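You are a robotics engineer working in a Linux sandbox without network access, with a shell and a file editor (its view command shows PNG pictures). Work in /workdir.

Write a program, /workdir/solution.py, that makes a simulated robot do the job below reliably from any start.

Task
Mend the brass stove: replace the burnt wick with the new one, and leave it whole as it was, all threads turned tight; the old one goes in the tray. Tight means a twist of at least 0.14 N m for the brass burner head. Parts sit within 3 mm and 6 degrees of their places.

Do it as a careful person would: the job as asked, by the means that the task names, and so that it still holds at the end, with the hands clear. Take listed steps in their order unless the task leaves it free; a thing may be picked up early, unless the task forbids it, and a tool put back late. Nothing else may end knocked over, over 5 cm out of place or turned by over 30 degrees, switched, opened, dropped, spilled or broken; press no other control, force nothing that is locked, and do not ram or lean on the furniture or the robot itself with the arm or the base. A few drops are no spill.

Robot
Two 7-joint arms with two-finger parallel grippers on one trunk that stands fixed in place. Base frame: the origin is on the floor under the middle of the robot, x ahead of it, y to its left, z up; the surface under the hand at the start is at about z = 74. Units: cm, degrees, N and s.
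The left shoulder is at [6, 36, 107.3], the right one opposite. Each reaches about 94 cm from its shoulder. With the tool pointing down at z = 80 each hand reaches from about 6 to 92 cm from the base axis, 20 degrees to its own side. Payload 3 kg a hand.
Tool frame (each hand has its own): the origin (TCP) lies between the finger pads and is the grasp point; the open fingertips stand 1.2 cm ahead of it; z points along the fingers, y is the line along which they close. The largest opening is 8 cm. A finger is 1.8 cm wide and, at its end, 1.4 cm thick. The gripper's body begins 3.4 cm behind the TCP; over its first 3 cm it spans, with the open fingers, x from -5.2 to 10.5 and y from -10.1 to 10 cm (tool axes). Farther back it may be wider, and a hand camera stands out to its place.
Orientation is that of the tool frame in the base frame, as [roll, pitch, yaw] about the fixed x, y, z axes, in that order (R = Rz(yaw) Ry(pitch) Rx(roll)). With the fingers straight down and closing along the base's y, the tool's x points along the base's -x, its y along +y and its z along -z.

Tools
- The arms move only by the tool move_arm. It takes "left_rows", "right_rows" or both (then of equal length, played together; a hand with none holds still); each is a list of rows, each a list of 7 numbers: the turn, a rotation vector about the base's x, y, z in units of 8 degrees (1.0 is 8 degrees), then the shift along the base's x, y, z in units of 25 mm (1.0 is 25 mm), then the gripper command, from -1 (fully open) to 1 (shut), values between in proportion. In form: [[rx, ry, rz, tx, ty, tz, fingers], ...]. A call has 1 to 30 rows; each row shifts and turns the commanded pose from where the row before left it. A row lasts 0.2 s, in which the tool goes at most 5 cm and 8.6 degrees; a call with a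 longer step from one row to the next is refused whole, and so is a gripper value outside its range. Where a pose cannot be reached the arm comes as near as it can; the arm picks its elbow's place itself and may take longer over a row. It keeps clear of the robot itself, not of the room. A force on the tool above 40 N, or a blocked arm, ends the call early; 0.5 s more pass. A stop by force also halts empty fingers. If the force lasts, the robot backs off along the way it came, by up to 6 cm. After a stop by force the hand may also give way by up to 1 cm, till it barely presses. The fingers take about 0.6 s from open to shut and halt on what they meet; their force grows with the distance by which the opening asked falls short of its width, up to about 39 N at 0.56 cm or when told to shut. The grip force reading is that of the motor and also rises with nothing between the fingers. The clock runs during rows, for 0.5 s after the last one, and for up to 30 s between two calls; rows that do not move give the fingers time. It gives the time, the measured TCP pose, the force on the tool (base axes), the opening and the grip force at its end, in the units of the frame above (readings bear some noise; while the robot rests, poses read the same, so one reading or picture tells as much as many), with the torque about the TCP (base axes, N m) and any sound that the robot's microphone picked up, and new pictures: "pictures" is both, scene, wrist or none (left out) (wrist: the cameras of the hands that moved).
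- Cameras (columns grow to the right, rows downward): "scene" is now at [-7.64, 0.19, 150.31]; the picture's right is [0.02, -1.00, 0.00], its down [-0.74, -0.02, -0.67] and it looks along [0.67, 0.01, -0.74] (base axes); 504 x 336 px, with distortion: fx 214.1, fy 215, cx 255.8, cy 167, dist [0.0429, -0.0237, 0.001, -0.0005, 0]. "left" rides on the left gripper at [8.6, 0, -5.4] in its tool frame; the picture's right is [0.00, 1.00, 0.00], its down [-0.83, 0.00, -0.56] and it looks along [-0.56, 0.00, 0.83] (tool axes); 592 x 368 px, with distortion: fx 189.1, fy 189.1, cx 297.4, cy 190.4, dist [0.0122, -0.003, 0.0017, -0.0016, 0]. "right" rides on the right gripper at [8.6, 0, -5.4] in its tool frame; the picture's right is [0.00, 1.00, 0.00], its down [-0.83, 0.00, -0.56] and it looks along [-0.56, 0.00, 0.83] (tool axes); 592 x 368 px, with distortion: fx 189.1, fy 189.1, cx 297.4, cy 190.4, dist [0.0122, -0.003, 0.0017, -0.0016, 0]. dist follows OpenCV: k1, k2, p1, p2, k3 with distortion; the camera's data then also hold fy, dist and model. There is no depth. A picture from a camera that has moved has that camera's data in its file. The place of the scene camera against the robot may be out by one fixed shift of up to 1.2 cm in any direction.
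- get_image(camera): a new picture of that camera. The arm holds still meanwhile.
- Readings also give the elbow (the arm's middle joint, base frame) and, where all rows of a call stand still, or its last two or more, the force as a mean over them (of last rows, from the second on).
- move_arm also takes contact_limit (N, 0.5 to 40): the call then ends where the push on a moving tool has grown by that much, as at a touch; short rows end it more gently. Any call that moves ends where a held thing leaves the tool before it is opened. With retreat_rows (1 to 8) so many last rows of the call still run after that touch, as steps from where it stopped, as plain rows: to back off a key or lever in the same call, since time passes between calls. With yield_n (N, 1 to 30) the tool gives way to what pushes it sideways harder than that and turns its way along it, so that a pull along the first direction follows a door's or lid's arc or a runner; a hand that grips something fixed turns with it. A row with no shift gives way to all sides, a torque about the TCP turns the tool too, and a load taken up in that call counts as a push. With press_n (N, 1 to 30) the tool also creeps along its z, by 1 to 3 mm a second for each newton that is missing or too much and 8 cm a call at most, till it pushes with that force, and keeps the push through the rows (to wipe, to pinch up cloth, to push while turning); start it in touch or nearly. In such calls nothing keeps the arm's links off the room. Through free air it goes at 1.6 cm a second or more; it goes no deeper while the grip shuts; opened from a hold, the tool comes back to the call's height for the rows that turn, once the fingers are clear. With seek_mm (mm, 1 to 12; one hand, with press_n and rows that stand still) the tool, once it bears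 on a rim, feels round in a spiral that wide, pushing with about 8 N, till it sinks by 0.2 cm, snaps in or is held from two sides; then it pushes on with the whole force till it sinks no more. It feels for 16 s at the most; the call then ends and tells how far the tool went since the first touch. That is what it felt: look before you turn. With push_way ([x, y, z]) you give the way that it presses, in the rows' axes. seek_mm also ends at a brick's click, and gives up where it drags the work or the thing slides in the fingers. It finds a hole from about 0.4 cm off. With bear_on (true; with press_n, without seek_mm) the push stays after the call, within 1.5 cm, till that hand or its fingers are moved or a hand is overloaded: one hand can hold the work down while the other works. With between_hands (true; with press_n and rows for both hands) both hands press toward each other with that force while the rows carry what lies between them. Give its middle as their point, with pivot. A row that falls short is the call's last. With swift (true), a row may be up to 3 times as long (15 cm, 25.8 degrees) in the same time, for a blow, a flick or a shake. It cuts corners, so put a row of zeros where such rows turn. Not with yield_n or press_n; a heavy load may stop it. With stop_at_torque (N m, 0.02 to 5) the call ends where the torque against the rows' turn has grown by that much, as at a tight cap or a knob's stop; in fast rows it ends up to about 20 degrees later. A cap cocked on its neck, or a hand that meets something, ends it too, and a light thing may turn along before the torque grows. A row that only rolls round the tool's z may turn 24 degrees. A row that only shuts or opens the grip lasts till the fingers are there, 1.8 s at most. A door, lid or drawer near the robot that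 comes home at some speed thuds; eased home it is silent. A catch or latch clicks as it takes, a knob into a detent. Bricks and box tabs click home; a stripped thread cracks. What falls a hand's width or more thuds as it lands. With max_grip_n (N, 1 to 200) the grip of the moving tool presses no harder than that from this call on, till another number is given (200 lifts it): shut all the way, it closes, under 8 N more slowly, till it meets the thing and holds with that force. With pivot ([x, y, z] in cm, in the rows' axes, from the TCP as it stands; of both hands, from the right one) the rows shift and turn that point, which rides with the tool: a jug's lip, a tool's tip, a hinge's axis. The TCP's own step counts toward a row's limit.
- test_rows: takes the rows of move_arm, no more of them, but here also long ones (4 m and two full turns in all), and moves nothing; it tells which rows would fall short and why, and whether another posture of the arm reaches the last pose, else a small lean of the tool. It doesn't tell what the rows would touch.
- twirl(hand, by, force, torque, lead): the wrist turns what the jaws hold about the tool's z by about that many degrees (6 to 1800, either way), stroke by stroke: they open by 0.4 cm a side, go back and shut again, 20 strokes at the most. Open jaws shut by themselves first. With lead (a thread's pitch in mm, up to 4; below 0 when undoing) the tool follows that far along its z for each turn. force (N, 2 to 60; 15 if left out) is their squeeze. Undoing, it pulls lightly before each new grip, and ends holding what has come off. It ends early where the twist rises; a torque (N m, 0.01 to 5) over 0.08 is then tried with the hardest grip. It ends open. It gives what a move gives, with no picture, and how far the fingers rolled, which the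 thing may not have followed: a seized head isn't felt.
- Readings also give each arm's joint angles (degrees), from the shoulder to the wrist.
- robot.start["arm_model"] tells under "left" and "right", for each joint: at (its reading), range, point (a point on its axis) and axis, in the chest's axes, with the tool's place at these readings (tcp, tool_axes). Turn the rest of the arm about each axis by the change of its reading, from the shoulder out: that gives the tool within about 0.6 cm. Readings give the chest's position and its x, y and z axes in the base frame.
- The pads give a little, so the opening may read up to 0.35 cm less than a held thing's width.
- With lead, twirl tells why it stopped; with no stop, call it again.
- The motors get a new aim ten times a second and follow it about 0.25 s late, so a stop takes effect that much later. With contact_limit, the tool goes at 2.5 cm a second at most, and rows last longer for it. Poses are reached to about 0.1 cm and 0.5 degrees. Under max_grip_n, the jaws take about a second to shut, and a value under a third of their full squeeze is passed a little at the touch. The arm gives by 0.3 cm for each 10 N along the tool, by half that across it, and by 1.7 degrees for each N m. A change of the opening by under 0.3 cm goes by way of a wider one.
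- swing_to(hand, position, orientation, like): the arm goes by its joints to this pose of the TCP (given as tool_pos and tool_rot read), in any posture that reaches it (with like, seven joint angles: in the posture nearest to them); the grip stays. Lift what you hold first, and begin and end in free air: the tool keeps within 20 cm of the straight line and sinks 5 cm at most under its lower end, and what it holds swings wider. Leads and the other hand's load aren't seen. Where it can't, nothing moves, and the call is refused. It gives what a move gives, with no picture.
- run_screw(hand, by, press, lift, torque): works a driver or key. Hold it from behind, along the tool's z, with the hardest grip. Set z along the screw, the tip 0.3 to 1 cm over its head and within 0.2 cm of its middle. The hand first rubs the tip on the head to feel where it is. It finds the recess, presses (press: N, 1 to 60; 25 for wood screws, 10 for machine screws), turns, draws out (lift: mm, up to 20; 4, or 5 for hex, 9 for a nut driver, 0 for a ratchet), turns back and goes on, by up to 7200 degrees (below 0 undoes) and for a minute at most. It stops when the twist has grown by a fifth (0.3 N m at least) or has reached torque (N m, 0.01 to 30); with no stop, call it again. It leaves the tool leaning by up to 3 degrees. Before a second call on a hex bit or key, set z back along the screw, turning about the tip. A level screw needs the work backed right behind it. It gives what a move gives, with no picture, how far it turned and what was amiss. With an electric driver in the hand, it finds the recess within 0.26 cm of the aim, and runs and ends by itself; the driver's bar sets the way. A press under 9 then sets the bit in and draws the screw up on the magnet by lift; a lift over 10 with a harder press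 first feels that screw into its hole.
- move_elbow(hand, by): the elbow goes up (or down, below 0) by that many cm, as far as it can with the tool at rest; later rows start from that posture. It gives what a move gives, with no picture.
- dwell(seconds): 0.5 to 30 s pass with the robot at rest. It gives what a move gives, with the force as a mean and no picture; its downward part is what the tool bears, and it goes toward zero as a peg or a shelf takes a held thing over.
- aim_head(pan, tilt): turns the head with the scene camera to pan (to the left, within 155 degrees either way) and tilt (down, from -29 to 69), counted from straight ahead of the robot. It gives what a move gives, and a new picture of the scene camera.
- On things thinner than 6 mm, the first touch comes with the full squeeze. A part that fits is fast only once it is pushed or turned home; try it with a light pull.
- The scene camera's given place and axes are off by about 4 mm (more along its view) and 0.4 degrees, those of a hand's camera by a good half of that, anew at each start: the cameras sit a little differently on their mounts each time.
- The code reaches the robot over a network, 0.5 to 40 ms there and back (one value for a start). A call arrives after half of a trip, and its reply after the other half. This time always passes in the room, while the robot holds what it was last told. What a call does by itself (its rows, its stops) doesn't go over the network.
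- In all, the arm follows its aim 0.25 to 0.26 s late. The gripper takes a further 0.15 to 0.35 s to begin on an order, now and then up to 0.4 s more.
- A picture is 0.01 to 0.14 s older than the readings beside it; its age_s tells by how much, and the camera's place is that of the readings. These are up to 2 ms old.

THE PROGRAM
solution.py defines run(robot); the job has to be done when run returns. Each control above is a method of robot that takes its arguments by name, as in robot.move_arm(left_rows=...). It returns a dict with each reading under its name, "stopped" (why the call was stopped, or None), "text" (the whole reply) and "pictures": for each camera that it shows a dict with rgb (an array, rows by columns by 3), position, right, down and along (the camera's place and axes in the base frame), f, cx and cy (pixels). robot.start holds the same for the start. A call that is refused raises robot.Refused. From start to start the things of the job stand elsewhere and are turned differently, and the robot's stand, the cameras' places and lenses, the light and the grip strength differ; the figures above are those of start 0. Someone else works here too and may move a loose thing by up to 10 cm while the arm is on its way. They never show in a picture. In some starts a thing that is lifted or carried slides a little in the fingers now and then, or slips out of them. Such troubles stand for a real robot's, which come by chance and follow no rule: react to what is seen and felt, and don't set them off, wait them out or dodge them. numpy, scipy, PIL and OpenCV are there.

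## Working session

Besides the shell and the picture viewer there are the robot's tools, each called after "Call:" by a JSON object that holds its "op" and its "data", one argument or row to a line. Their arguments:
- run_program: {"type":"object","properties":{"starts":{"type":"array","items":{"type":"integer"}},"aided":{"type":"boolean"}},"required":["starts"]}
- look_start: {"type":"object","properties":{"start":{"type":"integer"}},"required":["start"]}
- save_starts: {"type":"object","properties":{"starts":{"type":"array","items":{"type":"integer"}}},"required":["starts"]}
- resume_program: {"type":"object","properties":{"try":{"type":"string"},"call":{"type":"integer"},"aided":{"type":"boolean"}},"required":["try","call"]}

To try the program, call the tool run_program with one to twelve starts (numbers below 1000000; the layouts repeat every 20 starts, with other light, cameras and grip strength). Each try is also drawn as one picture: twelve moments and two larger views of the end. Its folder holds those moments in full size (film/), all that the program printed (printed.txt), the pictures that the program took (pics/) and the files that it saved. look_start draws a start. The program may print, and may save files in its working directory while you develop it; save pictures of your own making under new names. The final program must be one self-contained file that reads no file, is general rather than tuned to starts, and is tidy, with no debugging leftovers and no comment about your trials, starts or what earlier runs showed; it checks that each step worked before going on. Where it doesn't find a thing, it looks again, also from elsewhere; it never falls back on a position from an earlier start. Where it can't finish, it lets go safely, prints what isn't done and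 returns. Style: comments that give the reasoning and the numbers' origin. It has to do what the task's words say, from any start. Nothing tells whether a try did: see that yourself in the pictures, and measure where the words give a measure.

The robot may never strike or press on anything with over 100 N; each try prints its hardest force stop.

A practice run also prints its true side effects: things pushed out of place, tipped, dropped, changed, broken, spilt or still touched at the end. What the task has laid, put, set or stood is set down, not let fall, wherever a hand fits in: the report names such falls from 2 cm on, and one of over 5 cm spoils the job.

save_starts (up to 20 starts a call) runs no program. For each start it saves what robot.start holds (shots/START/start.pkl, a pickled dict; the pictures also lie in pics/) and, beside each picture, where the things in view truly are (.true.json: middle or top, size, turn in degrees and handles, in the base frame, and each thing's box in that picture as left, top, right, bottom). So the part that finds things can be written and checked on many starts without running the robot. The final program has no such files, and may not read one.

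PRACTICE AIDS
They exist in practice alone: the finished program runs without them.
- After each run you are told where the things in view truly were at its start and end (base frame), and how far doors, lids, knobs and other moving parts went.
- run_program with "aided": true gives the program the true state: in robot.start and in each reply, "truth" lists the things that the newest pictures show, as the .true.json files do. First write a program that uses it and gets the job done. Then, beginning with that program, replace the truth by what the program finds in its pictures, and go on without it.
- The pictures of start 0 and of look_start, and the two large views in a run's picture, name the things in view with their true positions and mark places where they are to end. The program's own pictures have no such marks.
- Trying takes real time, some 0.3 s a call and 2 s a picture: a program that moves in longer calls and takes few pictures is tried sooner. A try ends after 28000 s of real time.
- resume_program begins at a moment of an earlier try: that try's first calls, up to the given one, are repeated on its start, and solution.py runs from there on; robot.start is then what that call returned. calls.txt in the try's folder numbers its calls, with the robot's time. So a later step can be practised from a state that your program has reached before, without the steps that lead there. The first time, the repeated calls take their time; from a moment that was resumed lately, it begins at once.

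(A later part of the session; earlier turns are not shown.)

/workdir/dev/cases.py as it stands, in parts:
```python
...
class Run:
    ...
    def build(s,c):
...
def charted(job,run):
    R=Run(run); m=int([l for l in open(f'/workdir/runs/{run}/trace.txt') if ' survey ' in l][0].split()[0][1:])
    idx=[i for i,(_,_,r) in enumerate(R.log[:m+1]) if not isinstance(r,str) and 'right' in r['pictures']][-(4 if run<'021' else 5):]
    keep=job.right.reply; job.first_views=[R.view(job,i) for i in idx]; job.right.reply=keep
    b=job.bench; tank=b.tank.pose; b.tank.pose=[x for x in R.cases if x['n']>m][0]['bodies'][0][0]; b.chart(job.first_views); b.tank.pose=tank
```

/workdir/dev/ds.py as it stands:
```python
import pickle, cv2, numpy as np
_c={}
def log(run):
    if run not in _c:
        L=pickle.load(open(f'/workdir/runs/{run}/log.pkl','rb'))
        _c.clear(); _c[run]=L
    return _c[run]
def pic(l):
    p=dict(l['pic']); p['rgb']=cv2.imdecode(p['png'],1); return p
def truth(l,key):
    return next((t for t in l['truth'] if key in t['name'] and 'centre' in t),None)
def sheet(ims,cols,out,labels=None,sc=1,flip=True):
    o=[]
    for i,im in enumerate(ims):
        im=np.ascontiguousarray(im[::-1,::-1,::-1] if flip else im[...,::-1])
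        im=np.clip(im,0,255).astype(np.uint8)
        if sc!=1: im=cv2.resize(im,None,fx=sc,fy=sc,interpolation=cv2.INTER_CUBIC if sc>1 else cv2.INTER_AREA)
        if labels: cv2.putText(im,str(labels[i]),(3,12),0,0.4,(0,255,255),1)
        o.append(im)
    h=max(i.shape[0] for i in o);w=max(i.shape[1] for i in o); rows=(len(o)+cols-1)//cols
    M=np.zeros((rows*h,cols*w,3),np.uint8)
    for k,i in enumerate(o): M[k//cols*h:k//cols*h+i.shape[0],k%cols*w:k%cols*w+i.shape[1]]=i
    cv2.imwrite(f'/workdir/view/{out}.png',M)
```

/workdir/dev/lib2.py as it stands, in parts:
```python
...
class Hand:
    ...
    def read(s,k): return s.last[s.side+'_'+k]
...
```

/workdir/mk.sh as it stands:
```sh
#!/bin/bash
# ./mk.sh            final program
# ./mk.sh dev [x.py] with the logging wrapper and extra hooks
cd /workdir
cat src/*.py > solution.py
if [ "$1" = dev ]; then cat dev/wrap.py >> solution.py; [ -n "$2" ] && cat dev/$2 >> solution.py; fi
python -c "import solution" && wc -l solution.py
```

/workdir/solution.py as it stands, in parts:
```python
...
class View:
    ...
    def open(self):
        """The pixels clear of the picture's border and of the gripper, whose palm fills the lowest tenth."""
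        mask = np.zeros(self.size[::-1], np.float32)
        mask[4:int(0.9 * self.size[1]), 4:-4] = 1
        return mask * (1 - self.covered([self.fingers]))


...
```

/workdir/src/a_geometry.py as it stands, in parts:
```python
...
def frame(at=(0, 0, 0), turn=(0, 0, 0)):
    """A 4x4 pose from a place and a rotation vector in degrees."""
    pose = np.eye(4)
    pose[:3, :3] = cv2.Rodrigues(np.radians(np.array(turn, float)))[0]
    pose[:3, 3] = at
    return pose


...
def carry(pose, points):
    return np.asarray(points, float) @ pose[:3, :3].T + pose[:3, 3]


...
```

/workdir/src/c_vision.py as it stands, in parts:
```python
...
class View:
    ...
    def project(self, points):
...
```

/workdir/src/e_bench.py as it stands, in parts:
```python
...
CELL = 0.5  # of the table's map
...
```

```bash
cd /workdir && cat src/g_job.py
```

```text
# ---------------------------------------------------------------- the job

TOUCH = dict(pace=0.16, contact_limit=3)  # six times the force's noise; short rows keep the overrun near 1 mm
STROKE = (-72, 183)  # the wrist's yaws for turning the head: 30 rows of 8.5 degrees
TURNS = 3.6  # the thread takes about three
TWIST = 0.22  # the 0.14 asked for, plus three times the torque's noise
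TRIES = 12  # of any one step
# The parts have 1 to 2 mm of play, so after a miss the aim is varied in steps of that size.
NUDGES = [np.zeros(6)] + [np.r_[size * level(way), np.zeros(3)] for size in (0.13, 0.26) for way in (0, 180, 90, 270)]


class Job(Watch):
    def __init__(self, robot):
        super().__init__(robot)
        self.robot, self.checked = robot, False

    def next_step(self):
        """What is to be done now, judged by what is known of the bench; None when all is done."""
        bench = self.bench
        if self.hand.load:  # left over from a step that went wrong
            return (self.hand.let_go,) if self.hand.load.seated else (self.park, self.hand.load)
        if bench.tank.lost:
            return (self.find_stove,)
        if bench.tray.lost:
            return (self.survey,) if bench.tray.pose is None else (self.find_tray,)
        for part in bench.parts:
            if part.lost:
                return self.search, part
        if not bench.off_stove(bench.burnt):
            for part in (bench.rest, bench.outer, bench.inner, bench.head):
                if bench.in_the_way(part):
                    return self.take_off, part
        if not bench.in_tray(bench.burnt):
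            return self.discard, bench.burnt
        for part in (bench.fresh, bench.head, bench.inner, bench.outer, bench.rest):
            if not part.seated:
                return self.put_on, part
            if part is bench.head and not bench.tight:
                return self.tighten, part
        return None if self.checked else (self.check_tray,)

    def work(self):
        tries = collections.Counter()
        while step := self.next_step():
            action, *parts = step
            title = " the ".join([action.__name__.replace("_", " "), *[part.name for part in parts]])
            tries[title] += 1
            if tries[title] > TRIES:
                raise Stuck(f"{TRIES} tries to {title} failed")
            try:
                self.unwind()
                action(*parts)
            except (Mishap, self.robot.Refused) as mishap:
                print(f"Trying to {title}: {mishap}")

    # ------------------------------------------------------------ picking up and setting down

    def grip(self, part, goal, width, gap):
        """Looks from just behind the grip, comes down to where the part is now and shuts the fingers."""
        bench, hand, before = self.bench, self.hand, part.pose
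        view = self.travel(behind(goal, HOVER), gap=gap, look=True)
        threaded = part is bench.head and part.seated
        if part.seated:  # a stroke on the head may have dragged the tank round
            self.sight_stove([view], turns=(0, 7, -7, 15, -15, 30, -30) if threaded else (0,))
        self.sight(part, [view], RISING if threaded else LEVEL)
        if part is bench.rest:
            goal = stance_of(part.pose @ inverse(before) @ pose_of(goal))
        else:
            goal = goal + [*(part.middle - carry(before, part.shape.middle)), 0, 0, 0]
        try:
            hand.sync()
            hand.move([behind(goal, HOVER - 1), goal], contact_limit=5)
            if (goal - hand.aim)[:3] @ hand.pose[:3, 2] > 0.4:
                raise Mishap("the fingers met something on their way down")
            hand.close_on(part, width)
        except Mishap:
            part.failed_grips.append(goal)
            part.lose()
            raise

    def take(self, part, hands=None):
        """Picks the part up with the first of the hands that has a clear grip on it."""
        for hand in hands or (self.right, self.left):
            if not any(hand.may_reach(goal) for _, goal, _ in self.bench.grips(part)):
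                continue
            self.use(hand)
            if way := self.bench.choose_grip(hand, part):
                self.grip(part, *way)
                part.seated = False
                hand.move([above(hand.aim, 2.4)], pace=0.6)
                return
        part.lose()
        raise Mishap("there is no way to grip it as it lies")

    def set_down(self, spot, yaw, via=(), check=None):
        bench, hand, part = self.bench, self.hand, self.hand.load
        view = self.travel(*via, above(bench.resting(hand, spot, yaw), 2.5), look=True)
        if check:
            check(view)
        self.sight_load(view)
        goal = bench.resting(hand, spot, yaw)
        spare = Body(gripper(round(hand.opening, 1), True), pose_of(goal)).foot - spot[2]  # under the fingertips
        hand.sync()
        hand.move([above(goal, 1)], pace=0.4, contact_limit=3)
        hand.move([above(goal, -min(0.5, spare - 0.15))], **TOUCH)
        if hand.aim[2] > goal[2] + 0.9:
            bench.snags = np.r_[bench.snags, spot[None]]
            raise Mishap("something is in the way where it was to go")
        hand.let_go()
        hand.move([behind(hand.aim, HOVER)], pace=1.5, look=True)
        if min(abs(rest - tilt_of(part.pose)) for rest in part.rests) > 6:
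            part.lose()  # it has rocked over, and is to be measured anew
        else:
            part.pose = bench.settled(part, part.pose)
            self.sight(part, [hand.view()])

    def park(self, part):
        """Sets the held part on the mat on this hand's side of the board, the tall pot rest farther off."""
        bench, hand = self.bench, self.hand
        near = bench.axis - [0, hand.mirror * (52 if part is bench.rest else 24), 0]
        near[0] = max(near[0], 58)  # closer in, the wrist cannot lean for a new grip
        leaving = part is bench.rest and not bench.off_stove(part)
        self.set_down(*bench.choose_spot(hand, near), via=[bench.doorway(hand.aim)] * int(leaving))

    def take_off(self, part):
        if part is self.bench.head and part.seated:
            self.unscrew(part)
        else:
            self.take(part)
        self.park(part)

    # ------------------------------------------------------------ the tray

    def tray_yaw(self, hand):
        """A yaw in reach at which the fingers open along the tray's longer side, or None."""
        tray = self.bench.tray
        yaws = heading(tray.pose[:3, 0]) + np.array([0, 180])
        return next((yaw for yaw in yaws if hand.may_reach(stance(tray.middle + 0.5 * Z, yaw))), None)

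    def sight_tray(self, view):
        tray = self.bench.tray
        floor = carry(tray.pose, grid(0.5, 3.5, 4.5) + TRAY_FLOOR * Z)
        hits, seen = votes([view], floor, tray.colours, [self.bench.burnt])
        if hits.sum() < 0.8 * seen.sum():
            tray.lost = True
            raise Mishap("the tray is not where it was")

    def discard(self, wick):
        """Lays the wick in the tray; a hand that does not reach it leaves the wick for the other."""
        bench = self.bench
        self.take(wick, sorted((self.right, self.left), key=lambda hand: self.tray_yaw(hand) is None))
        spot, yaw = carry(bench.tray.pose, TRAY_FLOOR * Z), self.tray_yaw(self.hand)
        if yaw is None:
            self.set_down(*bench.choose_spot(self.hand, spot))
        else:
            self.set_down(spot, yaw, check=self.sight_tray)

    def check_tray(self):
        bench = self.bench
        self.use(self.right)
        views = [self.view_of(bench.burnt.middle, yaw, 0, 22) for yaw in (0, 60)]
        self.sight_tray(views[-1])
        self.sight(bench.burnt, views)
        self.checked = bench.in_tray(bench.burnt)

    # ------------------------------------------------------------ putting parts on

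    def put_on(self, part):
        bench = self.bench
        if part is bench.rest:  # its legs must meet the sockets, and the tank may have been dragged round
            self.use(self.right)
            self.sight_stove(self.orbit(ORBIT[3:6]), turns=range(0, 360, 6))
        self.take(part)
        hand = self.hand
        tank_yaw = heading(bench.tank.pose[:3, 0])
        spin = (wrap(tank_yaw, 120) if part is bench.rest else STROKE[1] if part is bench.head else 0) - tank_yaw

        def goal():
            return hand.bringing(bench.tank.pose @ frame(turn=spin * Z))

        if not bench.can_seat(hand, goal()):  # set down, it will lie better for the next grip
            return self.park(part)
        entering = part is bench.rest and bench.off_stove(part)
        view = self.travel(*[bench.doorway(goal())] * int(entering), above(goal(), part.entry + 1.2), look=True)
        for nudge in NUDGES:
            self.sight_load(view)
            self.sight_stove([view])
            if not bench.can_seat(hand, goal()):
                raise Mishap("it has shifted too far in the fingers")
            if self.insert(part, goal() + nudge):
                break
            hand.move([above(goal(), part.entry + 1.2)], pace=1, look=True)
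            view = hand.view()
        else:
            if part in (bench.inner, bench.outer):  # the only other way for a cap to stand
                hand.grasp = inverse(hand.pose) @ turned_over(part)
            raise Mishap("it does not go into its place")
        part.seated = True
        if part is bench.head:
            return self.tighten(part)
        hand.let_go()
        hand.move([above(hand.aim, HOVER)], pace=1.5, look=True)
        views = [hand.view(), self.view_of(bench.axis + part.hold, 90, 0, 17)]
        self.sight_stove(views)
        self.sight(part, views, FREE)
        if not bench.in_place(part):
            part.lose()
            raise Mishap("it is not seen to sit in its place")

    def insert(self, part, goal):
        """Lowers the part until it bears; True if it went home."""
        hand = self.hand
        for height in (0.9, 0.6, 0.3):
            hand.trim()
            hand.move([above(goal, part.entry + height)], pace=0.5)
        hand.trim()
        # A touch may be a mere rub. The hand gives way to it, so on a chamfer the next is nearer the middle.
        start = goal
        for _ in range(5):
            hand.move([above(start, goal[2] - 0.4 - start[2])], **TOUCH)
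            start = hand.aim
            # The nearest false seats are 0.4 too high for a cap, and 0.15 for the head on the stem's tip.
            if hand.pose[2, 3] - goal[2] < (THREAD + 0.1 if part is self.bench.head else 0.25):
                return True
        return False

    # ------------------------------------------------------------ the thread

    def grip_head(self, yaw):
        """Takes hold of the head on the stove; returns how high it stands on its thread."""
        head = self.bench.head
        self.use(self.right)
        self.grip(head, stance(carry(head.pose, head.hold), yaw), head.width, head.gap)
        return head.middle[2] - carry(self.bench.tank.pose, head.shape.middle)[2]

    def turn_head(self, by, **limits):
        """Turns the held head about its own axis; False if the twist stopped it."""
        hand = self.hand
        hand.sync()
        angles = np.linspace(0, by, int(abs(by) / 8.51) + 2)[1:]
        return hand.move([stance_of(about(hand.load.middle, angle * Z) @ hand.pose) for angle in angles],
                         spin=8.55, **limits)

    def unscrew(self, head):
        """Undoes the head and lifts it. The hand presses down, so the board's friction holds the tank."""
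        bench = self.bench
        turned = stroke = extra = 0
        for _ in range(14):
            before = bench.tank.pose
            self.grip_head(STROKE[0])
            dragged = turn_of(bench.tank.pose @ inverse(before))[2]
            turned += stroke - dragged
            if turned > 360 * TURNS and self.lifts_off(head):
                return
            extra = min(10, extra + 5 * (dragged > 10))
            # A short, hard-pressed stroke breaks it loose; after that it runs freely.
            stroke, press = (STROKE[1] - STROKE[0], 8 + extra) if turned > 15 else (30, 20 + extra)
            bench.tight = False
            self.hand.move([self.hand.aim] * 3, press_n=press)
            self.turn_head(stroke, press_n=press)
            self.hand.let_go()
        raise Mishap("the head does not come off")

    def lifts_off(self, head):
        """Raises the head a little, and sets it back if the tank is seen to come along."""
        bench, hand, start = self.bench, self.hand, self.hand.aim
        hand.move([above(start, 0.8)], pace=0.25, look=True)
        tank = Body(TANK, bench.tank.pose)
        sweep(tank, [hand.view()], grid(0.1, z=1), bench.around(bench.axis, bench.tank))
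        head.seated = tank.pose[2, 3] > bench.axis[2] + 0.3
        if head.seated:
            hand.move([start], pace=0.25)
        return not head.seated

    def tighten(self, head):
        """Runs the head down until the twist rises, then pulls it tight if it is seen to be home."""
        for _ in range(10):
            if not self.hand.load:
                self.grip_head(STROKE[1])
            snug = not self.turn_head(STROKE[0] - self.hand.aim[3], press_n=10, stop_at_torque=0.1)
            self.hand.let_go()
            if snug:
                self.bench.tight = self.grip_head(90) < THREAD / 2 and self.pull_tight()
                self.hand.let_go()
                if self.bench.tight:
                    return
        self.unscrew(head)
        raise Mishap("the head's thread did not take")

    def pull_tight(self):
        """The twist grows by about 0.01 a degree, so steps of 2.5 degrees cannot overshoot far."""
        hand = self.hand
        for step in range(24):
            press = 20 if step < 14 else 28  # more, should the tank be slipping
            self.turn_head(-2.5 if step else 0, press_n=press)
            twists = []
            for _ in range(3):
                twists.append(hand.reading("torque")[2])
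                if np.mean(twists) < TWIST:
                    break
                hand.move()
            else:
                return True
        return False

    # ------------------------------------------------------------ the end

    def lower_and_let_go(self):
        hand = self.hand
        if hand.load and not hand.load.seated:
            hand.move([above(hand.aim, self.bench.mat - hand.load.foot)], **TOUCH)
        if hand.load:
            hand.let_go()

    def withdraw(self):
        """Leaves nothing in the fingers and the hands clear, whatever may still go wrong."""
        load = self.hand.load
        steps_ = [lambda: self.park(load)] if load and not load.seated else []
        for step in (*steps_, self.lower_and_let_go, lambda: self.travel(self.hand.home)):
            try:
                step()
            except (Mishap, Stuck, self.robot.Refused) as mishap:
                print(f"Withdrawing: {mishap}")

    def undone(self):
        bench = self.bench
        if bench.tray.pose is None:
            return ["nothing was begun"]
        missing = [f"the {part.name} is not on the stove" for part in bench.parts
                   if part is not bench.burnt and not part.seated]
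        binned = not bench.burnt.lost and bench.in_tray(bench.burnt)
        return missing + ["the head is not tight"] * (not bench.tight) + ["the burnt wick is not in the tray"] * (not binned)


def run(robot):
    job = Job(robot)
    try:
        job.work()
        print("The wick is replaced, the stove is whole and tight, and the old wick is in the tray.")
    except Stuck as reason:
        print(f"Stopped, as {reason}. Not done: {'; '.join(job.undone()) or 'the last check'}.")
    finally:
        job.withdraw()
```

```bash
cd /workdir && sed -n 268,284p src/e_bench.py; sed -n 1,8p src/f_watch.py; cat dev/wrap.py; cat /tmp/w2.py; ls dev runs
```

```text
            if apart(obstacles, spot).min() > room:
                for yaw in (np.clip(hand.aim[3], -45, 135), 0, 90, 45, -45, 135, 180):
                    goal = self.resting(hand, spot, yaw)
                    if (self.can_lower(hand, goal, hand.opening + 1.7, obstacles, 1)
                            and (cost < 20 or self.can_right(hand, goal, obstacles))):
                        return spot, yaw
        raise Stuck(f"there is no room to set the {part.name} down")

    def can_right(self, hand, goal, obstacles):
        """Whether the held part, let go there, can be taken again in a way that rights it further."""
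        part = copy.copy(hand.load)
        part.pose = self.settled(part, pose_of(goal) @ hand.grasp)
        now = landing(part, hand.grasp)[0]
        return any(landing(part, squared(part, pose_of(grip)))[0] < now - 25
                   and self.can_lower(hand, grip, width + 1.7, obstacles, 0.6) for _, grip, width in self.grips(part))




# ---------------------------------------------------------------- finding things

# Camera stations as (yaw, lean, distance). Circling the stove shows how the camera sits on the hand.
ORBIT = ((0, 0, 19), (80, 0, 19), (160, 0, 19), (160, -30, 24), (80, -30, 19), (0, -30, 19), (0, 25, 24))
# Views from above as (x, y from the stove, yaw): the usual round, and a wider one to look again.
ROUNDS = (((0, 14, 0), (0, -8, 90), (0, -8, 170), (5, -48, 130), (0, -36, 0)),


# ================================================================ DEV WRAPPER
import pickle, sys, time, traceback
np.set_printoptions(precision=2, suppress=True, linewidth=200)
NAMES={'pot rest':'rest','outer cap':'outer','inner cap':'inner','burner head':'burner','burnt wick':'burnt','new wick':'new wick'}
class Dev:
    def __init__(s,robot):
        s.robot=robot; s.Refused=robot.Refused; s.log=[]; s.start=robot.start; s.truth={}; s.keep('start',{},robot.start); s.time=0; s.n=0
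    def keep(s,name,kw,r):
        r=dict(r); P={}
        for c,p in (r.get('pictures') or {}).items():
            p=dict(p); p['png']=cv2.imencode('.png',p.pop('rgb'))[1]; P[c]=p
        r['pictures']=P; s.log.append((name,kw,r))
        if P: s.truth={t['name']:t for t in r.get('truth') or [] if 'centre' in t}
    def __getattr__(s,name):
        def call(**kw):
            try: r=getattr(s.robot,name)(**kw)
            except s.robot.Refused as e:
                s.log.append((name,kw,str(e))); raise
            s.keep(name,kw,r); s.time=r.get('time',s.time); s.n+=1
            if 'heard' in r['text']: say('heard',[l for l in r['text'].split('\n') if 'heard' in l])
            return r
        return call
    def true(s,key): return next((t for n,t in s.truth.items() if key in n),None)
DEV=None; LINES=[]
def say(*a):
    LINES.append('#%d t%.0f '%(DEV.n,DEV.time)+' '.join(str(x) for x in a))
    if DEV.loud: print(LINES[-1],flush=True)
def err(part):
    t=DEV.true(NAMES[part.name])
    if t is None or part.pose is None: return ''
    return 'ERR %s tilt %.1f/%s'%(part.middle-t['centre'],tilt_of(part.pose),t.get('tilt'))
SC=[]
_best_fit=best_fit
def best_fit(*a,**k):
    s=_best_fit(*a,**k); SC.append(round(float(s),2)); return s
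CASES=[]
_vinit=View.__init__
def vinit(s,p,h): _vinit(s,p,h); s.index=len(DEV.log)-1; s.side=h.side
View.__init__=vinit
def code(x):
    if isinstance(x,View): return ('view',x.index,x.side)
    if isinstance(x,Part): return ('part',x.name)
    if isinstance(x,list) and x and isinstance(x[0],View): return ('views',[code(v) for v in x])
    return ('raw',x)
def snapshot(j,name,a,k):
    b=j.bench
    return dict(name=name,n=DEV.n,args=[code(x) for x in a],kw=k,side=j.hand.side,mat=b.mat,tight=b.tight,truth=DEV.truth,
        bodies=[(x.pose,x.lost,getattr(x,'seated',None)) for x in (b.tank,b.board,b.tray,*b.parts)],
        hands={h.side:dict(mount=h.mount,mat_tint=h.mat_tint,grasp=h.grasp,load=h.load and h.load.name) for h in (j.left,j.right)})
def hook(cls,name,after):
    f=getattr(cls,name)
    @functools.wraps(f)
    def g(self,*a,**k):
        n=len(SC); t=time.process_time()
        if name in ('sight','sight_load','sight_stove','recognise','recognise_rest','sight_tray'): CASES.append(snapshot(self,name,a,k))
        try: r=f(self,*a,**k)
        except Exception as e:
            say(name,[x.name for x in a if isinstance(x,Part)],'RAISED',type(e).__name__,e,SC[n:][-3:]); raise
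        say(name,after(self,r,*a,**k),SC[n:][-3:],'%.1fs'%(time.process_time()-t)); return r
    setattr(cls,name,g)
def stove_text(s,*_,**__):
    b=s.bench; t=DEV.true('tank'); o='%s yaw %.1f'%(b.axis,heading(b.tank.pose[:3,0]))
    if t: a=t['yaw']+90; o+=' ERR %s %.1f'%((b.axis-np.array(t['centre'])-0.83*level(a))[:2],wrap(heading(b.tank.pose[:3,0])-a))
    return o
def tool_text(s): h=s.hand; return 'at %s F%s T%s op %.2f'%(stance_of(h.pose),h.reading('wrist_force'),h.reading('torque'),h.opening)
hook(Watch,'sight_stove',stove_text)
hook(Watch,'calibrate',lambda s,*_: stove_text(s)+' mount %s %s'%(s.hand.mount[:3,3],turn_of(s.hand.mount)))
hook(Watch,'survey',lambda s,*_: 'tray %s %.0f board %s %.0f clutter %d'%(s.bench.tray.middle,heading(s.bench.tray.pose[:3,0]),s.bench.board.pose[:3,3],heading(s.bench.board.pose[:3,0]),len(s.bench.clutter)))
hook(Watch,'sight',lambda s,r,p,*_: '%s %s %s'%(p.name,p.middle,err(p)))
hook(Watch,'sight_load',lambda s,r,v: '%s in hand %s %s %s'%(s.hand.load.name,carry(s.hand.grasp,s.hand.load.hold),turn_of(s.hand.grasp@DOWN),err(s.hand.load)))
hook(Watch,'recognise',lambda s,r,p,v,pl: '%s near %s %s %s'%(p.name,pl,r,(p.middle,round(tilt_of(p.pose)),err(p)) if r else ''))
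hook(Watch,'recognise_rest',lambda s,r,p,v,pl: '%s near %s %s %s'%(p.name,pl,r,(p.middle,err(p)) if r else ''))
hook(Job,'grip',lambda s,r,p,*_: p.name+' '+tool_text(s))
hook(Job,'insert',lambda s,r,p,g: '%s %s miss %s'%(p.name,r,stance_of(s.hand.pose)-g)+' F%s'%s.hand.reading('wrist_force'))
hook(Job,'turn_head',lambda s,r,by,**k: '%.0f %s '%(by,r)+tool_text(s))
hook(Job,'grip_head',lambda s,r,y: 'rise %.2f'%r)
hook(Job,'lifts_off',lambda s,r,h: str(r)+' '+tool_text(s))
hook(Job,'sight_tray',lambda s,r,v: '')
for _n in ('take_off','discard','put_on','search'): hook(Job,_n,lambda s,r,p: '======== '+p.name)
_run=run
def run(robot,loud=False):
    global DEV
    DEV=Dev(robot); DEV.loud=loud
    try: _run(DEV)
    except Exception:
        print(traceback.format_exc()[-1500:])
    finally:
        if not loud:
            pickle.dump(DEV.log,open('log.pkl','wb')); pickle.dump(CASES,open('cases.pkl','wb')); open('trace.txt','w').write('\n'.join(LINES)+'\n')
        print('time',DEV.time,'calls',DEV.n)
exec(open('/workdir/dev/cases.py').read())
R=Run('021_start15'); c=[c for c in R.cases if c['name']=='sight' and c['args'][0]==('part','burner head')][0]
job,a=R.build(c); charted(job,'021_start15'); b=job.bench; h=job.right; h.load=None
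Hand.reaches=lambda s,g: s.may_reach(g)
rng=np.random.default_rng(0)
for part in (b.outer,b.inner,b.head,b.burnt):
    keep=part.pose; part.seated=False; res=[]
    while len(res)<25:
        r=rng.uniform(7,11); m=b.axis+r*level(rng.uniform(0,360)); tilt=rng.choice(part.rests)
        part.pose=b.settled(part,frame(m,tilt*level(rng.uniform(0,360)))@frame(-part.shape.middle))
        if b.tank.distance(part.cloud).min()<0.0: continue
        w=b.choose_grip(h,part); res.append(w is not None)
        if w is None: print('   ',part.name,'r %.1f at %.0f tilt %d axis-vs-radial %.0f gap %.1f'%(r,heading(m-b.axis),tilt,wrap(heading(part.pose[:3,2])-heading(m-b.axis),180),b.tank.distance(part.cloud).min()))
    print(part.name,np.mean(res)); part.pose=keep
dev:
a1.py
a2.py
a3.py
bundle.py
calls.py
cases.py
dims.json
dims.py
ds.py
e1.py
e2.py
e3.py
e4.py
e5.py
e6.py
eng0.py
env.py
env2.py
fitdims.py
geo.py
lib.py
lib2.py
mkresume.py
mounts.pkl
rec.py
replay.py
src_old
sub.py
wrap.py
x1.py
x2.py
x3.py
x4.py

runs:
002_start0
003_start0
004_start0
005_start0
006_start0
007_start0
008_start1
008_start2
008_start3
008_start4
008_start5
008_start6
008_start7
008_start8
009_start10
009_start11
009_start12
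009_start13
009_start14
009_start15
009_start16
009_start17
009_start18
009_start9
010_start2
011_start0
011_start1
012_start0
012_start1
013_start0
013_start1
013_start2
013_start3
013_start4
013_start5
014_start2
015_start2
016_start2
017_start10
017_start11
017_start12
017_start5
017_start6
017_start7
017_start8
017_start9
018_start12
018_start6
018_start8
018_start9
019_start6
020_start6
021_start13
021_start14
021_start15
021_start16
021_start17
021_start18
021_start19
021_start26
021_start28
```

```bash
cd /workdir && ./mk.sh
```

```text
1710 solution.py
```

Call:
{"op": "run_program", "data": {
  "starts": [117,100,101,102]
}}

```text
start 117: the program ran to its end; ended at 688 s after 316 calls; force stops 0; side effects: none; picture: runs/022_start117/film.png
truly, at the start (base frame, cm): new wick middle [47.2, -33.1, 74.6], turned -1.0 degrees; drilled outer cap middle [55.5, -7.0, 87.9], turned -90.0 degrees; three legged pot rest middle [55.6, -7.0, 84.6], turned -90.0 degrees; brass burner head middle [55.5, -7.0, 86.2], turned -90.0 degrees; burnt wick middle [55.5, -7.0, 82.6], turned -90.0 degrees; scrap tray top [54.8, 19.1, 74.4], turned -102.0 degrees; tray middle [54.8, 19.1, 75.3], turned -102.0 degrees; grey lead middle [73.4, 30.0, 74.2]; red lead middle [73.4, 16.0, 74.3]; brass stove leaflet middle [87.5, -33.5, 87.3], turned -95.0 degrees
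truly, at the end (base frame, cm): new wick middle [55.6, -6.1, 82.6], turned 1.0 degrees; drilled outer cap middle [55.6, -6.2, 87.9], turned -88.0 degrees; three legged pot rest middle [55.7, -6.2, 84.6], turned -82.0 degrees; brass burner head middle [55.6, -6.2, 86.2], turned -8.0 degrees; burnt wick middle [55.0, 18.9, 75.0], turned -79.0 degrees; scrap tray top [54.8, 19.2, 74.4], turned -102.0 degrees
Trying to take off the pot rest: it slipped out of the fingers
The wick is replaced, the stove is whole and tight, and the old wick is in the tray.

start 100: the program ran to its end; ended at 673 s after 311 calls; force stops 0; side effects: none; picture: runs/022_start100/film.png
truly, at the start (base frame, cm): new wick middle [48.9, -31.2, 75.5], turned 170.0 degrees; drilled outer cap middle [60.5, -12.0, 87.9], turned -90.0 degrees; three legged pot rest middle [60.6, -12.0, 84.6], turned -90.0 degrees; brass burner head middle [60.5, -12.0, 86.2], turned -90.0 degrees; burnt wick middle [60.5, -12.0, 82.6], turned -90.0 degrees; scrap tray top [59.0, 16.2, 74.4], turned -61.0 degrees; tray middle [59.0, 16.2, 75.3], turned -61.0 degrees; brass stove tank middle [59.7, -12.0, 80.1], turned -90.0 degrees; brass stove project board middle [59.5, -14.0, 75.0], turned -90.0 degrees; red lead middle [78.4, 11.0, 74.3]; grey lead middle [78.4, 25.0, 74.2]
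truly, at the end (base frame, cm): new wick middle [60.6, -11.5, 82.6], turned -109.0 degrees; drilled outer cap middle [60.6, -11.5, 87.9], turned -90.0 degrees; three legged pot rest middle [60.8, -11.5, 84.6], turned -85.0 degrees; brass burner head middle [60.7, -11.5, 86.2], turned -2.0 degrees; burnt wick middle [59.1, 16.1, 75.0], turned -58.0 degrees; scrap tray top [59.0, 16.2, 74.4], turned -61.0 degrees
Trying to put on the outer cap: it is not seen to sit in its place
The wick is replaced, the stove is whole and tight, and the old wick is in the tray.

start 101: the program ran to its end; ended at 734 s after 351 calls; force stops 0; side effects: none; picture: runs/022_start101/film.png
truly, at the start (base frame, cm): new wick middle [49.0, -32.3, 75.3], turned -60.0 degrees; drilled outer cap middle [55.5, -12.0, 87.9], turned -90.0 degrees; three legged pot rest middle [55.6, -12.0, 84.6], turned -90.0 degrees; brass burner head middle [55.5, -12.0, 86.2], turned -90.0 degrees; burnt wick middle [55.5, -12.0, 82.6], turned -90.0 degrees; scrap tray top [50.2, 16.7, 74.4], turned -110.0 degrees; tray middle [50.2, 16.7, 75.3], turned -110.0 degrees; red lead middle [73.4, 11.0, 74.3]; brass stove tank middle [54.7, -12.0, 80.1], turned -90.0 degrees; brass stove project board middle [54.5, -14.0, 75.0], turned -90.0 degrees; brass stove leaflet middle [90.6, -33.7, 87.3], turned -71.0 degrees; grey lead middle [73.4, 25.0, 74.2]
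truly, at the end (base frame, cm): new wick middle [55.8, -11.4, 82.6], turned -60.0 degrees; drilled outer cap middle [55.8, -11.5, 87.9], turned -169.0 degrees; three legged pot rest middle [56.0, -11.4, 84.6], turned -83.0 degrees; brass burner head middle [55.9, -11.4, 86.2], turned -13.0 degrees; burnt wick middle [50.4, 16.4, 75.0], turned -104.0 degrees; scrap tray top [50.2, 16.7, 74.4], turned -110.0 degrees
Trying to take off the outer cap: it slipped out of the fingers
The wick is replaced, the stove is whole and tight, and the old wick is in the tray.

start 102: the program ran to its end; ended at 696 s after 321 calls; force stops 0; side effects: none; picture: runs/022_start102/film.png
truly, at the start (base frame, cm): new wick middle [62.3, -18.6, 75.8], turned -56.0 degrees; drilled outer cap middle [65.5, -2.0, 87.9], turned -90.0 degrees; three legged pot rest middle [65.6, -2.0, 84.6], turned -90.0 degrees; brass burner head middle [65.5, -2.0, 86.2], turned -90.0 degrees; burnt wick middle [65.5, -2.0, 82.6], turned -90.0 degrees; scrap tray top [64.7, 21.0, 74.4], turned -100.0 degrees; tray middle [64.7, 21.0, 75.3], turned -100.0 degrees; brass stove tank middle [64.7, -2.0, 80.1], turned -90.0 degrees; brass stove project board middle [64.5, -4.0, 75.0], turned -90.0 degrees
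truly, at the end (base frame, cm): new wick middle [65.1, -1.9, 82.6], turned -53.0 degrees; drilled outer cap middle [65.1, -1.8, 87.9], turned -91.0 degrees; three legged pot rest middle [65.3, -1.8, 84.6], turned -84.0 degrees; brass burner head middle [65.2, -1.8, 86.2], turned -7.0 degrees; burnt wick middle [64.8, 20.8, 75.0], turned -96.0 degrees; scrap tray top [64.7, 21.0, 74.4], turned -100.0 degrees
Trying to put on the burner head: it slipped out of the fingers
The wick is replaced, the stove is whole and tight, and the old wick is in the tray.
```

View /workdir/runs/022_start101/film.png

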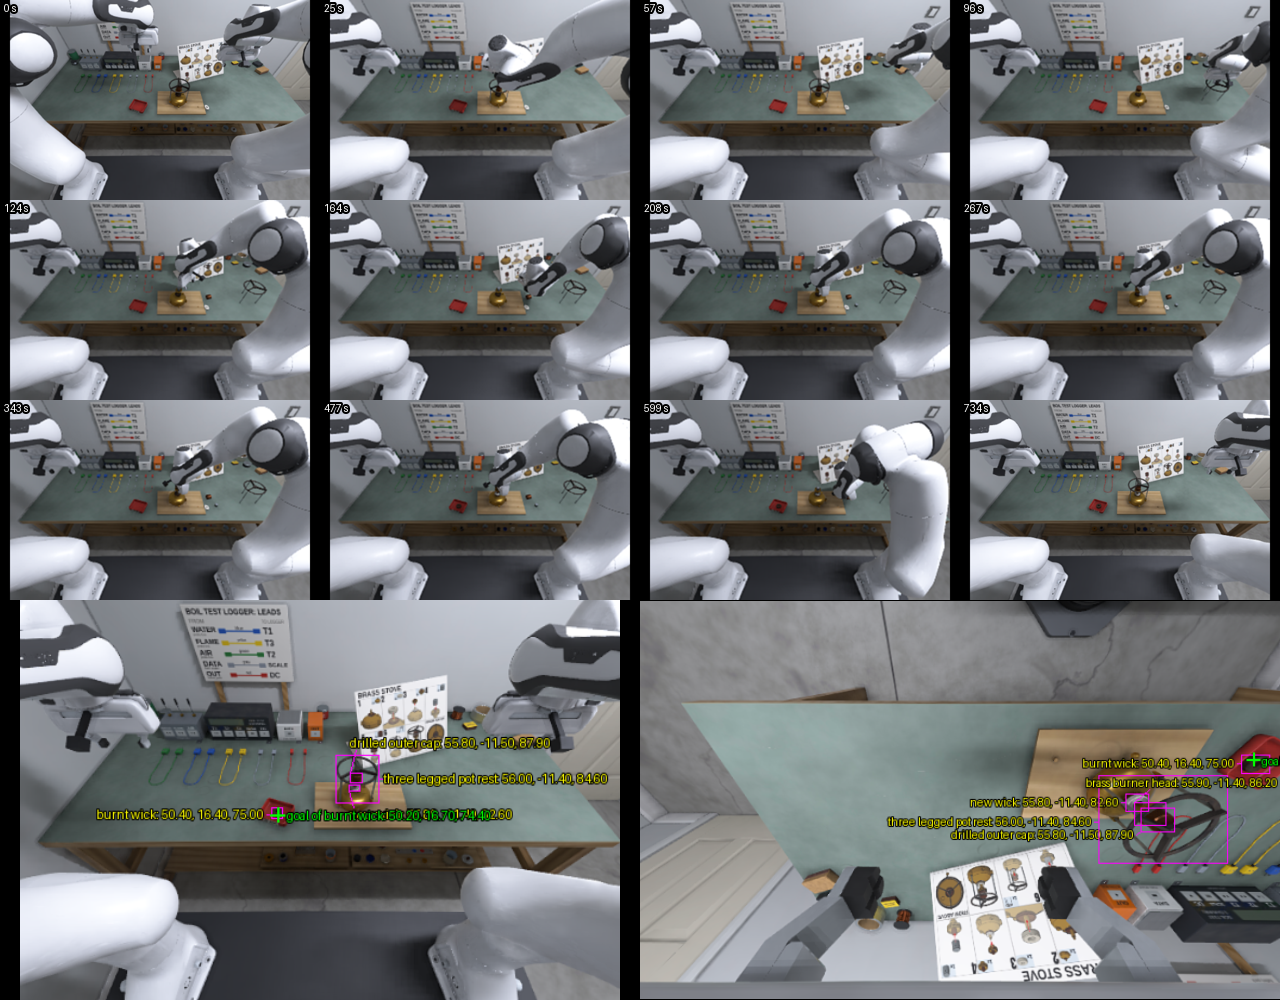

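```bash
cd /workdir && ls runs/022_start101 && cat runs/022_start101/printed.txt && tail -5 runs/022_start101/calls.txt && cat dev/cases.py dev/mkresume.py
```

```text
calls.txt
film
film.png
pics
printed.txt
solution.py
Trying to take off the outer cap: it slipped out of the fingers
The wick is replaced, the stove is whole and tight, and the old wick is in the tray.
347 722.2 s test_rows
348 725.7 s move_arm
349 725.7 s test_rows
350 728.4 s move_arm
351 734.4 s move_arm
"""Rebuilds logged sightings for offline evaluation with the present sources."""
exec(open('/workdir/dev/env2.py').read())
NAMES={'pot rest':'rest','outer cap':'outer','inner cap':'inner','burner head':'burner','burnt wick':'burnt','new wick':'new wick'}
class Run:
    def __init__(s,run):
        s.run=run; s.log=pickle.load(open(f'/workdir/runs/{run}/log.pkl','rb')); s.cases=pickle.load(open(f'/workdir/runs/{run}/cases.pkl','rb')); s.start=s.log[0][2]
    def view(s,job,i,side='right'):
        h=getattr(job,side); r=s.log[i][2]; h.reply=r; p=dict(r['pictures'][side]); p['rgb']=cv2.imdecode(p['png'],1); return View(p,h)
    def build(s,c):
        job=Job(s); b=job.bench; b.mat=c['mat']; b.tight=c['tight']; P={p.name:p for p in b.parts}
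        for x,(pose,lost,seated) in zip((b.tank,b.board,b.tray,*b.parts),c['bodies']):
            x.pose,x.lost=pose,lost
            if seated is not None: x.seated=seated
        for side,d in c['hands'].items():
            h=getattr(job,side); h.mount,h.mat_tint,h.grasp,h.load=d['mount'],d['mat_tint'],d['grasp'],P.get(d['load'])
        job.hand=getattr(job,c['side'])
        def dec(x):
            if x[0]=='view': return s.view(job,x[1],x[2])
            if x[0]=='views': return [dec(v) for v in x[1]]
            return P[x[1]] if x[0]=='part' else x[1]
        return job,[dec(x) for x in c['args']]
    def case(s,n,name): return next(c for c in s.cases if c['n']==n and c['name']==name)
def true(c,key): return next((t for n,t in c['truth'].items() if NAMES.get(key,key) in n),None)
SC=[]; _bf=best_fit
def best_fit(*a,**k):
    s=_bf(*a,**k); SC.append(round(float(s),2)); return s
def crop(view,bodies,at,half=60,sc=3,others=()):
    c=view.project(np.array(at,float)).astype(int); c=np.clip(c,half,view.size-half)
    return draw(view,bodies,(c[0]-half,c[1]-half,c[0]+half,c[1]+half),sc=sc,others=others)
def charted(job,run):
    R=Run(run); m=int([l for l in open(f'/workdir/runs/{run}/trace.txt') if ' survey ' in l][0].split()[0][1:])
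    idx=[i for i,(_,_,r) in enumerate(R.log[:m+1]) if not isinstance(r,str) and 'right' in r['pictures']][-(4 if run<'021' else 5):]
    keep=job.right.reply; job.first_views=[R.view(job,i) for i in idx]; job.right.reply=keep
    b=job.bench; tank=b.tank.pose; b.tank.pose=[x for x in R.cases if x['n']>m][0]['bodies'][0][0]; b.chart(job.first_views); b.tank.pose=tank
"""python dev/mkresume.py RUN N EXPERIMENT.py : solution.py that starts from the logged state at case N"""
import sys,pickle,glob,base64
run,n,exp=sys.argv[1],int(sys.argv[2]),sys.argv[3]
c=[c for c in pickle.load(open(f'/workdir/runs/{run}/cases.pkl','rb')) if c['n']>=n][0]
c={k:v for k,v in c.items() if k in('bodies','hands','mat','tight','side')}
log=pickle.load(open(f'/workdir/runs/{run}/log.pkl','rb'))
m=int([l for l in open(f'/workdir/runs/{run}/trace.txt') if ' survey ' in l][0].split()[0][1:])
c['first']=[r for _,_,r in log[:m+1] if not isinstance(r,str) and 'right' in r['pictures']][-(4 if run<'021' else 5):]
c['axis0']=[x for x in pickle.load(open(f'/workdir/runs/{run}/cases.pkl','rb')) if x['n']>m][0]['bodies'][0][0]
s=''.join(open(f).read() for f in sorted(glob.glob('/workdir/src/*.py')))+open('/workdir/dev/wrap.py').read()
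s+='''
import base64
STATE=pickle.loads(base64.b64decode(%r))
def restored(robot):
    c=STATE; job=Job(robot); b=job.bench; b.mat=c['mat']; b.tight=c['tight']; P={p.name:p for p in b.parts}
    for x,(pose,lost,seated) in zip((b.tank,b.board,b.tray,*b.parts),c['bodies']):
        x.pose,x.lost=pose,lost
        if seated is not None: x.seated=seated
    for side,d in c['hands'].items():
        h=getattr(job,side); h.mount,h.mat_tint,h.grasp,h.load=d['mount'],d['mat_tint'],d['grasp'],P.get(d['load']); h.calibrated=h.mat_tint is not None
        h.gap=0 if h.load else h.opening; h.width=h.opening
    h=job.right; keep=h.reply; tank=b.tank.pose
    for r in c['first']:
        h.reply=r; p=dict(r['pictures']['right']); p['rgb']=cv2.imdecode(p['png'],1); job.first_views.append(View(p,h))
    h.reply=keep; b.tank.pose=c['axis0']; tray=b.tray.pose; b.chart(job.first_views); b.tank.pose=tank; b.tray.pose=tray
    for h in (job.left,job.right): h.first_joints=np.array([0,-30,0,135,0,72,0.])
    job.hand=getattr(job,c['side']); return job
'''%base64.b64encode(pickle.dumps(c)).decode()+open('/workdir/dev/'+exp).read()
open('/workdir/solution.py','w').write(s)
```

```bash
cd /workdir && cp solution.py dev/good_022.py && cp -r src dev/src_022 && cat dev/sub.py dev/env2.py | head -60 && cat > /tmp/c1.py <<'E'
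exec(open('/workdir/dev/cases.py').read())
import matplotlib
E
python /tmp/c1.py
```

```text
def sub(path, old, new, count=1):
    path='/workdir/'+path; s=open(path).read(); assert old in s, (path, old); open(path,'w').write(s.replace(old,new,count))
import sys,time,glob; sys.path.insert(0,'/workdir/dev')
from ds import *
for f in sorted(glob.glob('/workdir/src/*.py')): exec(compile(open(f).read(),f,'exec'))
np.set_printoptions(precision=2, suppress=True, linewidth=200)
def six(T): return np.r_[T[:3,3],turn_of(T)]
class FakeHand:
    def __init__(s,mount=np.eye(4)): s.mount=mount; s.mat_tint=None
    def view(s,l):
        s.pose=frame(l['pos']); s.pose[:3,:3]=l['rot']; s.opening=float(l['opening']); return View(pic(l),s)
def draw(view,bodies,box=None,sc=4,others=()):
    P=[]
    for b in bodies:
        o=Outline(view,b,[x for x in list(bodies)+list(others) if x is not b]); P.append((o.pixels(b.pose),o.contour))
    al=np.concatenate([p for p,_ in P])
    if box is None:
        if not len(al): return np.zeros((10,10,3))
        lo=np.maximum(al.min(0)-8,0).astype(int); hi=np.minimum(al.max(0)+8,view.size).astype(int); box=(*lo,*hi)
    x0,y0,x1,y1=box
    if sc>20: sc=sc/max(x1-x0,y1-y0)
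    im=cv2.resize(np.uint8(255*(view.rgb[y0:y1,x0:x1]/255)**0.7),None,fx=sc,fy=sc,interpolation=cv2.INTER_CUBIC)
    for p,c in P:
        for q,k in zip(p,c): cv2.circle(im,tuple(np.int32(((q-[x0,y0]+0.5)*sc-0.5)*16)),16,(0,255,0) if k else (255,0,255),-1,cv2.LINE_AA,4)
    return im
def true_stove(l):
    t=truth(l,'tank'); a=t['yaw']+90
    return frame(np.r_[(np.array(t['centre'])+0.83*level(a))[:2],75.2],(0,0,a))Traceback (most recent call last):
  File "/tmp/c1.py", line 2, in <module>
    import matplotlib
ModuleNotFoundError: No module named 'matplotlib'
```

```bash
cd /workdir && cat > /tmp/c1.py <<'E'
exec(open('/workdir/dev/cases.py').read())
ims=[]
for run in ('021_start15','021_start13','021_start16','021_start18'):
    R=Run(run); c=[c for c in R.cases if c['name']=='sight' and c['args'][0]==('part','burner head')][0]
    job,a=R.build(c); charted(job,run); b=job.bench
    im=np.zeros(b.bare.shape+(3,),np.uint8); im[b.room>0]=(60,120,60); im[b.table]+=np.uint8([40,40,40])
    def px(p): return np.int32((p[:,:2]-b.cells[0,0,:2])/CELL+.5)
    def dots(p,col):
        q=px(p); ok=(q>=0).all(1)&(q<b.bare.shape).all(1); im[q[ok,0],q[ok,1]]=col
    dots(b.clutter,(255,0,0)); dots(b.board.cloud,(255,200,100)); dots(b.tank.cloud,(255,255,0)); dots(b.tray.cloud,(255,0,255))
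    t=[t for _,_,r in R.log if not isinstance(r,str) for t in r.get('truth') or [] if 'leaflet' in t['name']]
    if t: print(run,b.axis,{k:v for k,v in t[0].items() if k!='box'})
    ims.append(cv2.resize(im[::-1,::-1],None,fx=2,fy=2,interpolation=0))
cv2.imwrite('/workdir/view/out.png',np.vstack([np.hstack(ims[:2]),np.hstack(ims[2:])])[...,::-1])
E
OMP_NUM_THREADS=1 python /tmp/c1.py
```

```text
021_start15 [55.48 -7.06 75.19] {'name': 'brass stove leaflet', 'centre': [86.2, -20.5, 87.3], 'size': [42.0, 19.3, 26.5], 'yaw': -87.0, 'tilt': 0, 'foot_top_z': [74.0, 100.5]}
021_start13 [60.53  2.94 75.19] {'name': 'brass stove leaflet', 'centre': [94.8, -30.1, 87.3], 'size': [42.0, 19.3, 26.5], 'yaw': -79.0, 'tilt': 0, 'foot_top_z': [74.0, 100.5]}
021_start16 [60.51 -1.98 75.2 ] {'name': 'brass stove leaflet', 'centre': [94.2, -17.9, 87.3], 'size': [42.0, 19.3, 26.5], 'yaw': -88.0, 'tilt': 0, 'foot_top_z': [74.0, 100.5]}
021_start18 [55.55 -7.01 75.14] {'name': 'brass stove leaflet', 'centre': [87.7, -19.2, 87.3], 'size': [42.0, 19.3, 26.5], 'yaw': -80.0, 'tilt': 0, 'foot_top_z': [74.0, 100.5]}
```

View /workdir/view/out.png

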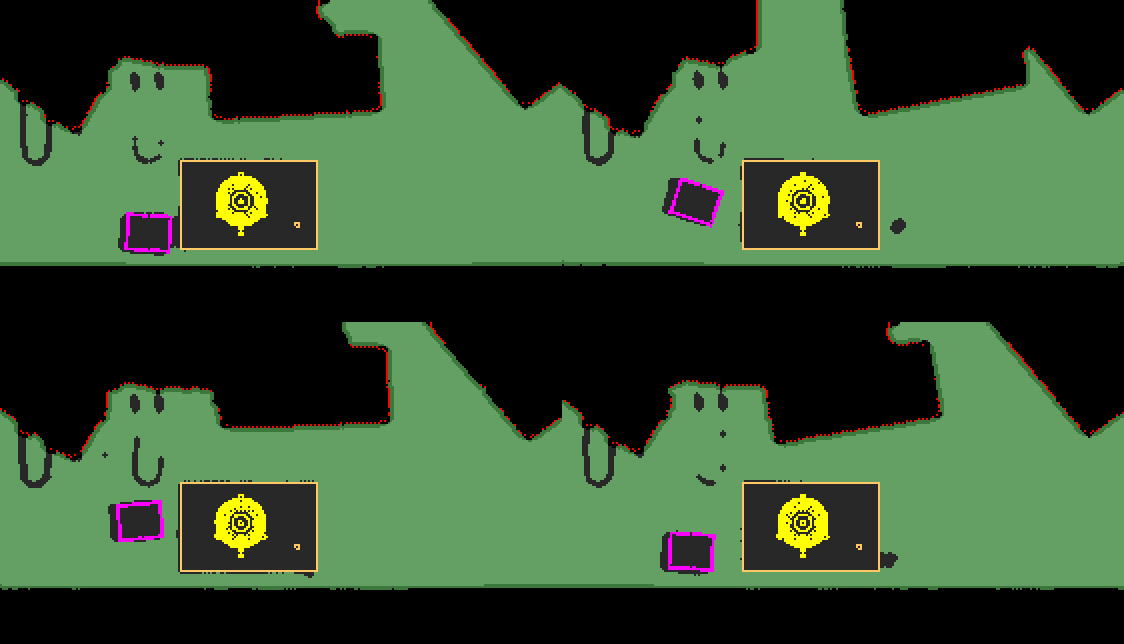

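```bash
cd /workdir && cat > /tmp/c2.py <<'E'
exec(open('/workdir/dev/cases.py').read())
run='021_start15'
R=Run(run); c=[c for c in R.cases if c['name']=='sight' and c['args'][0]==('part','burner head')][0]
job,a=R.build(c); charted(job,run); b=job.bench
P=frame((86.2,-20.5,74),(0,0,3)); ims=[]
for v in job.first_views[:4]:
    im=np.uint8(v.rgb).copy()
    for top,col in ((0,(255,0,0)),(4,(0,0,255))):
        for a_,b_ in (((-9.65,-21,0),(top,-21,26.5)),((top,-21,26.5),(top,21,26.5)),((top,21,26.5),(-9.65,21,0)),((-9.65,21,0),(-9.65,-21,0))):
            for q in v.project(carry(P,np.linspace(a_,b_,30))):
                if q[0]>-900: cv2.circle(im,tuple(np.int32(q)),1,col,-1)
    ims.append(im)
cv2.imwrite('/workdir/view/out.png',np.vstack([np.hstack(ims[:2]),np.hstack(ims[2:])])[...,::-1])
E
OMP_NUM_THREADS=1 python /tmp/c2.py
```

```text
(no output)
```

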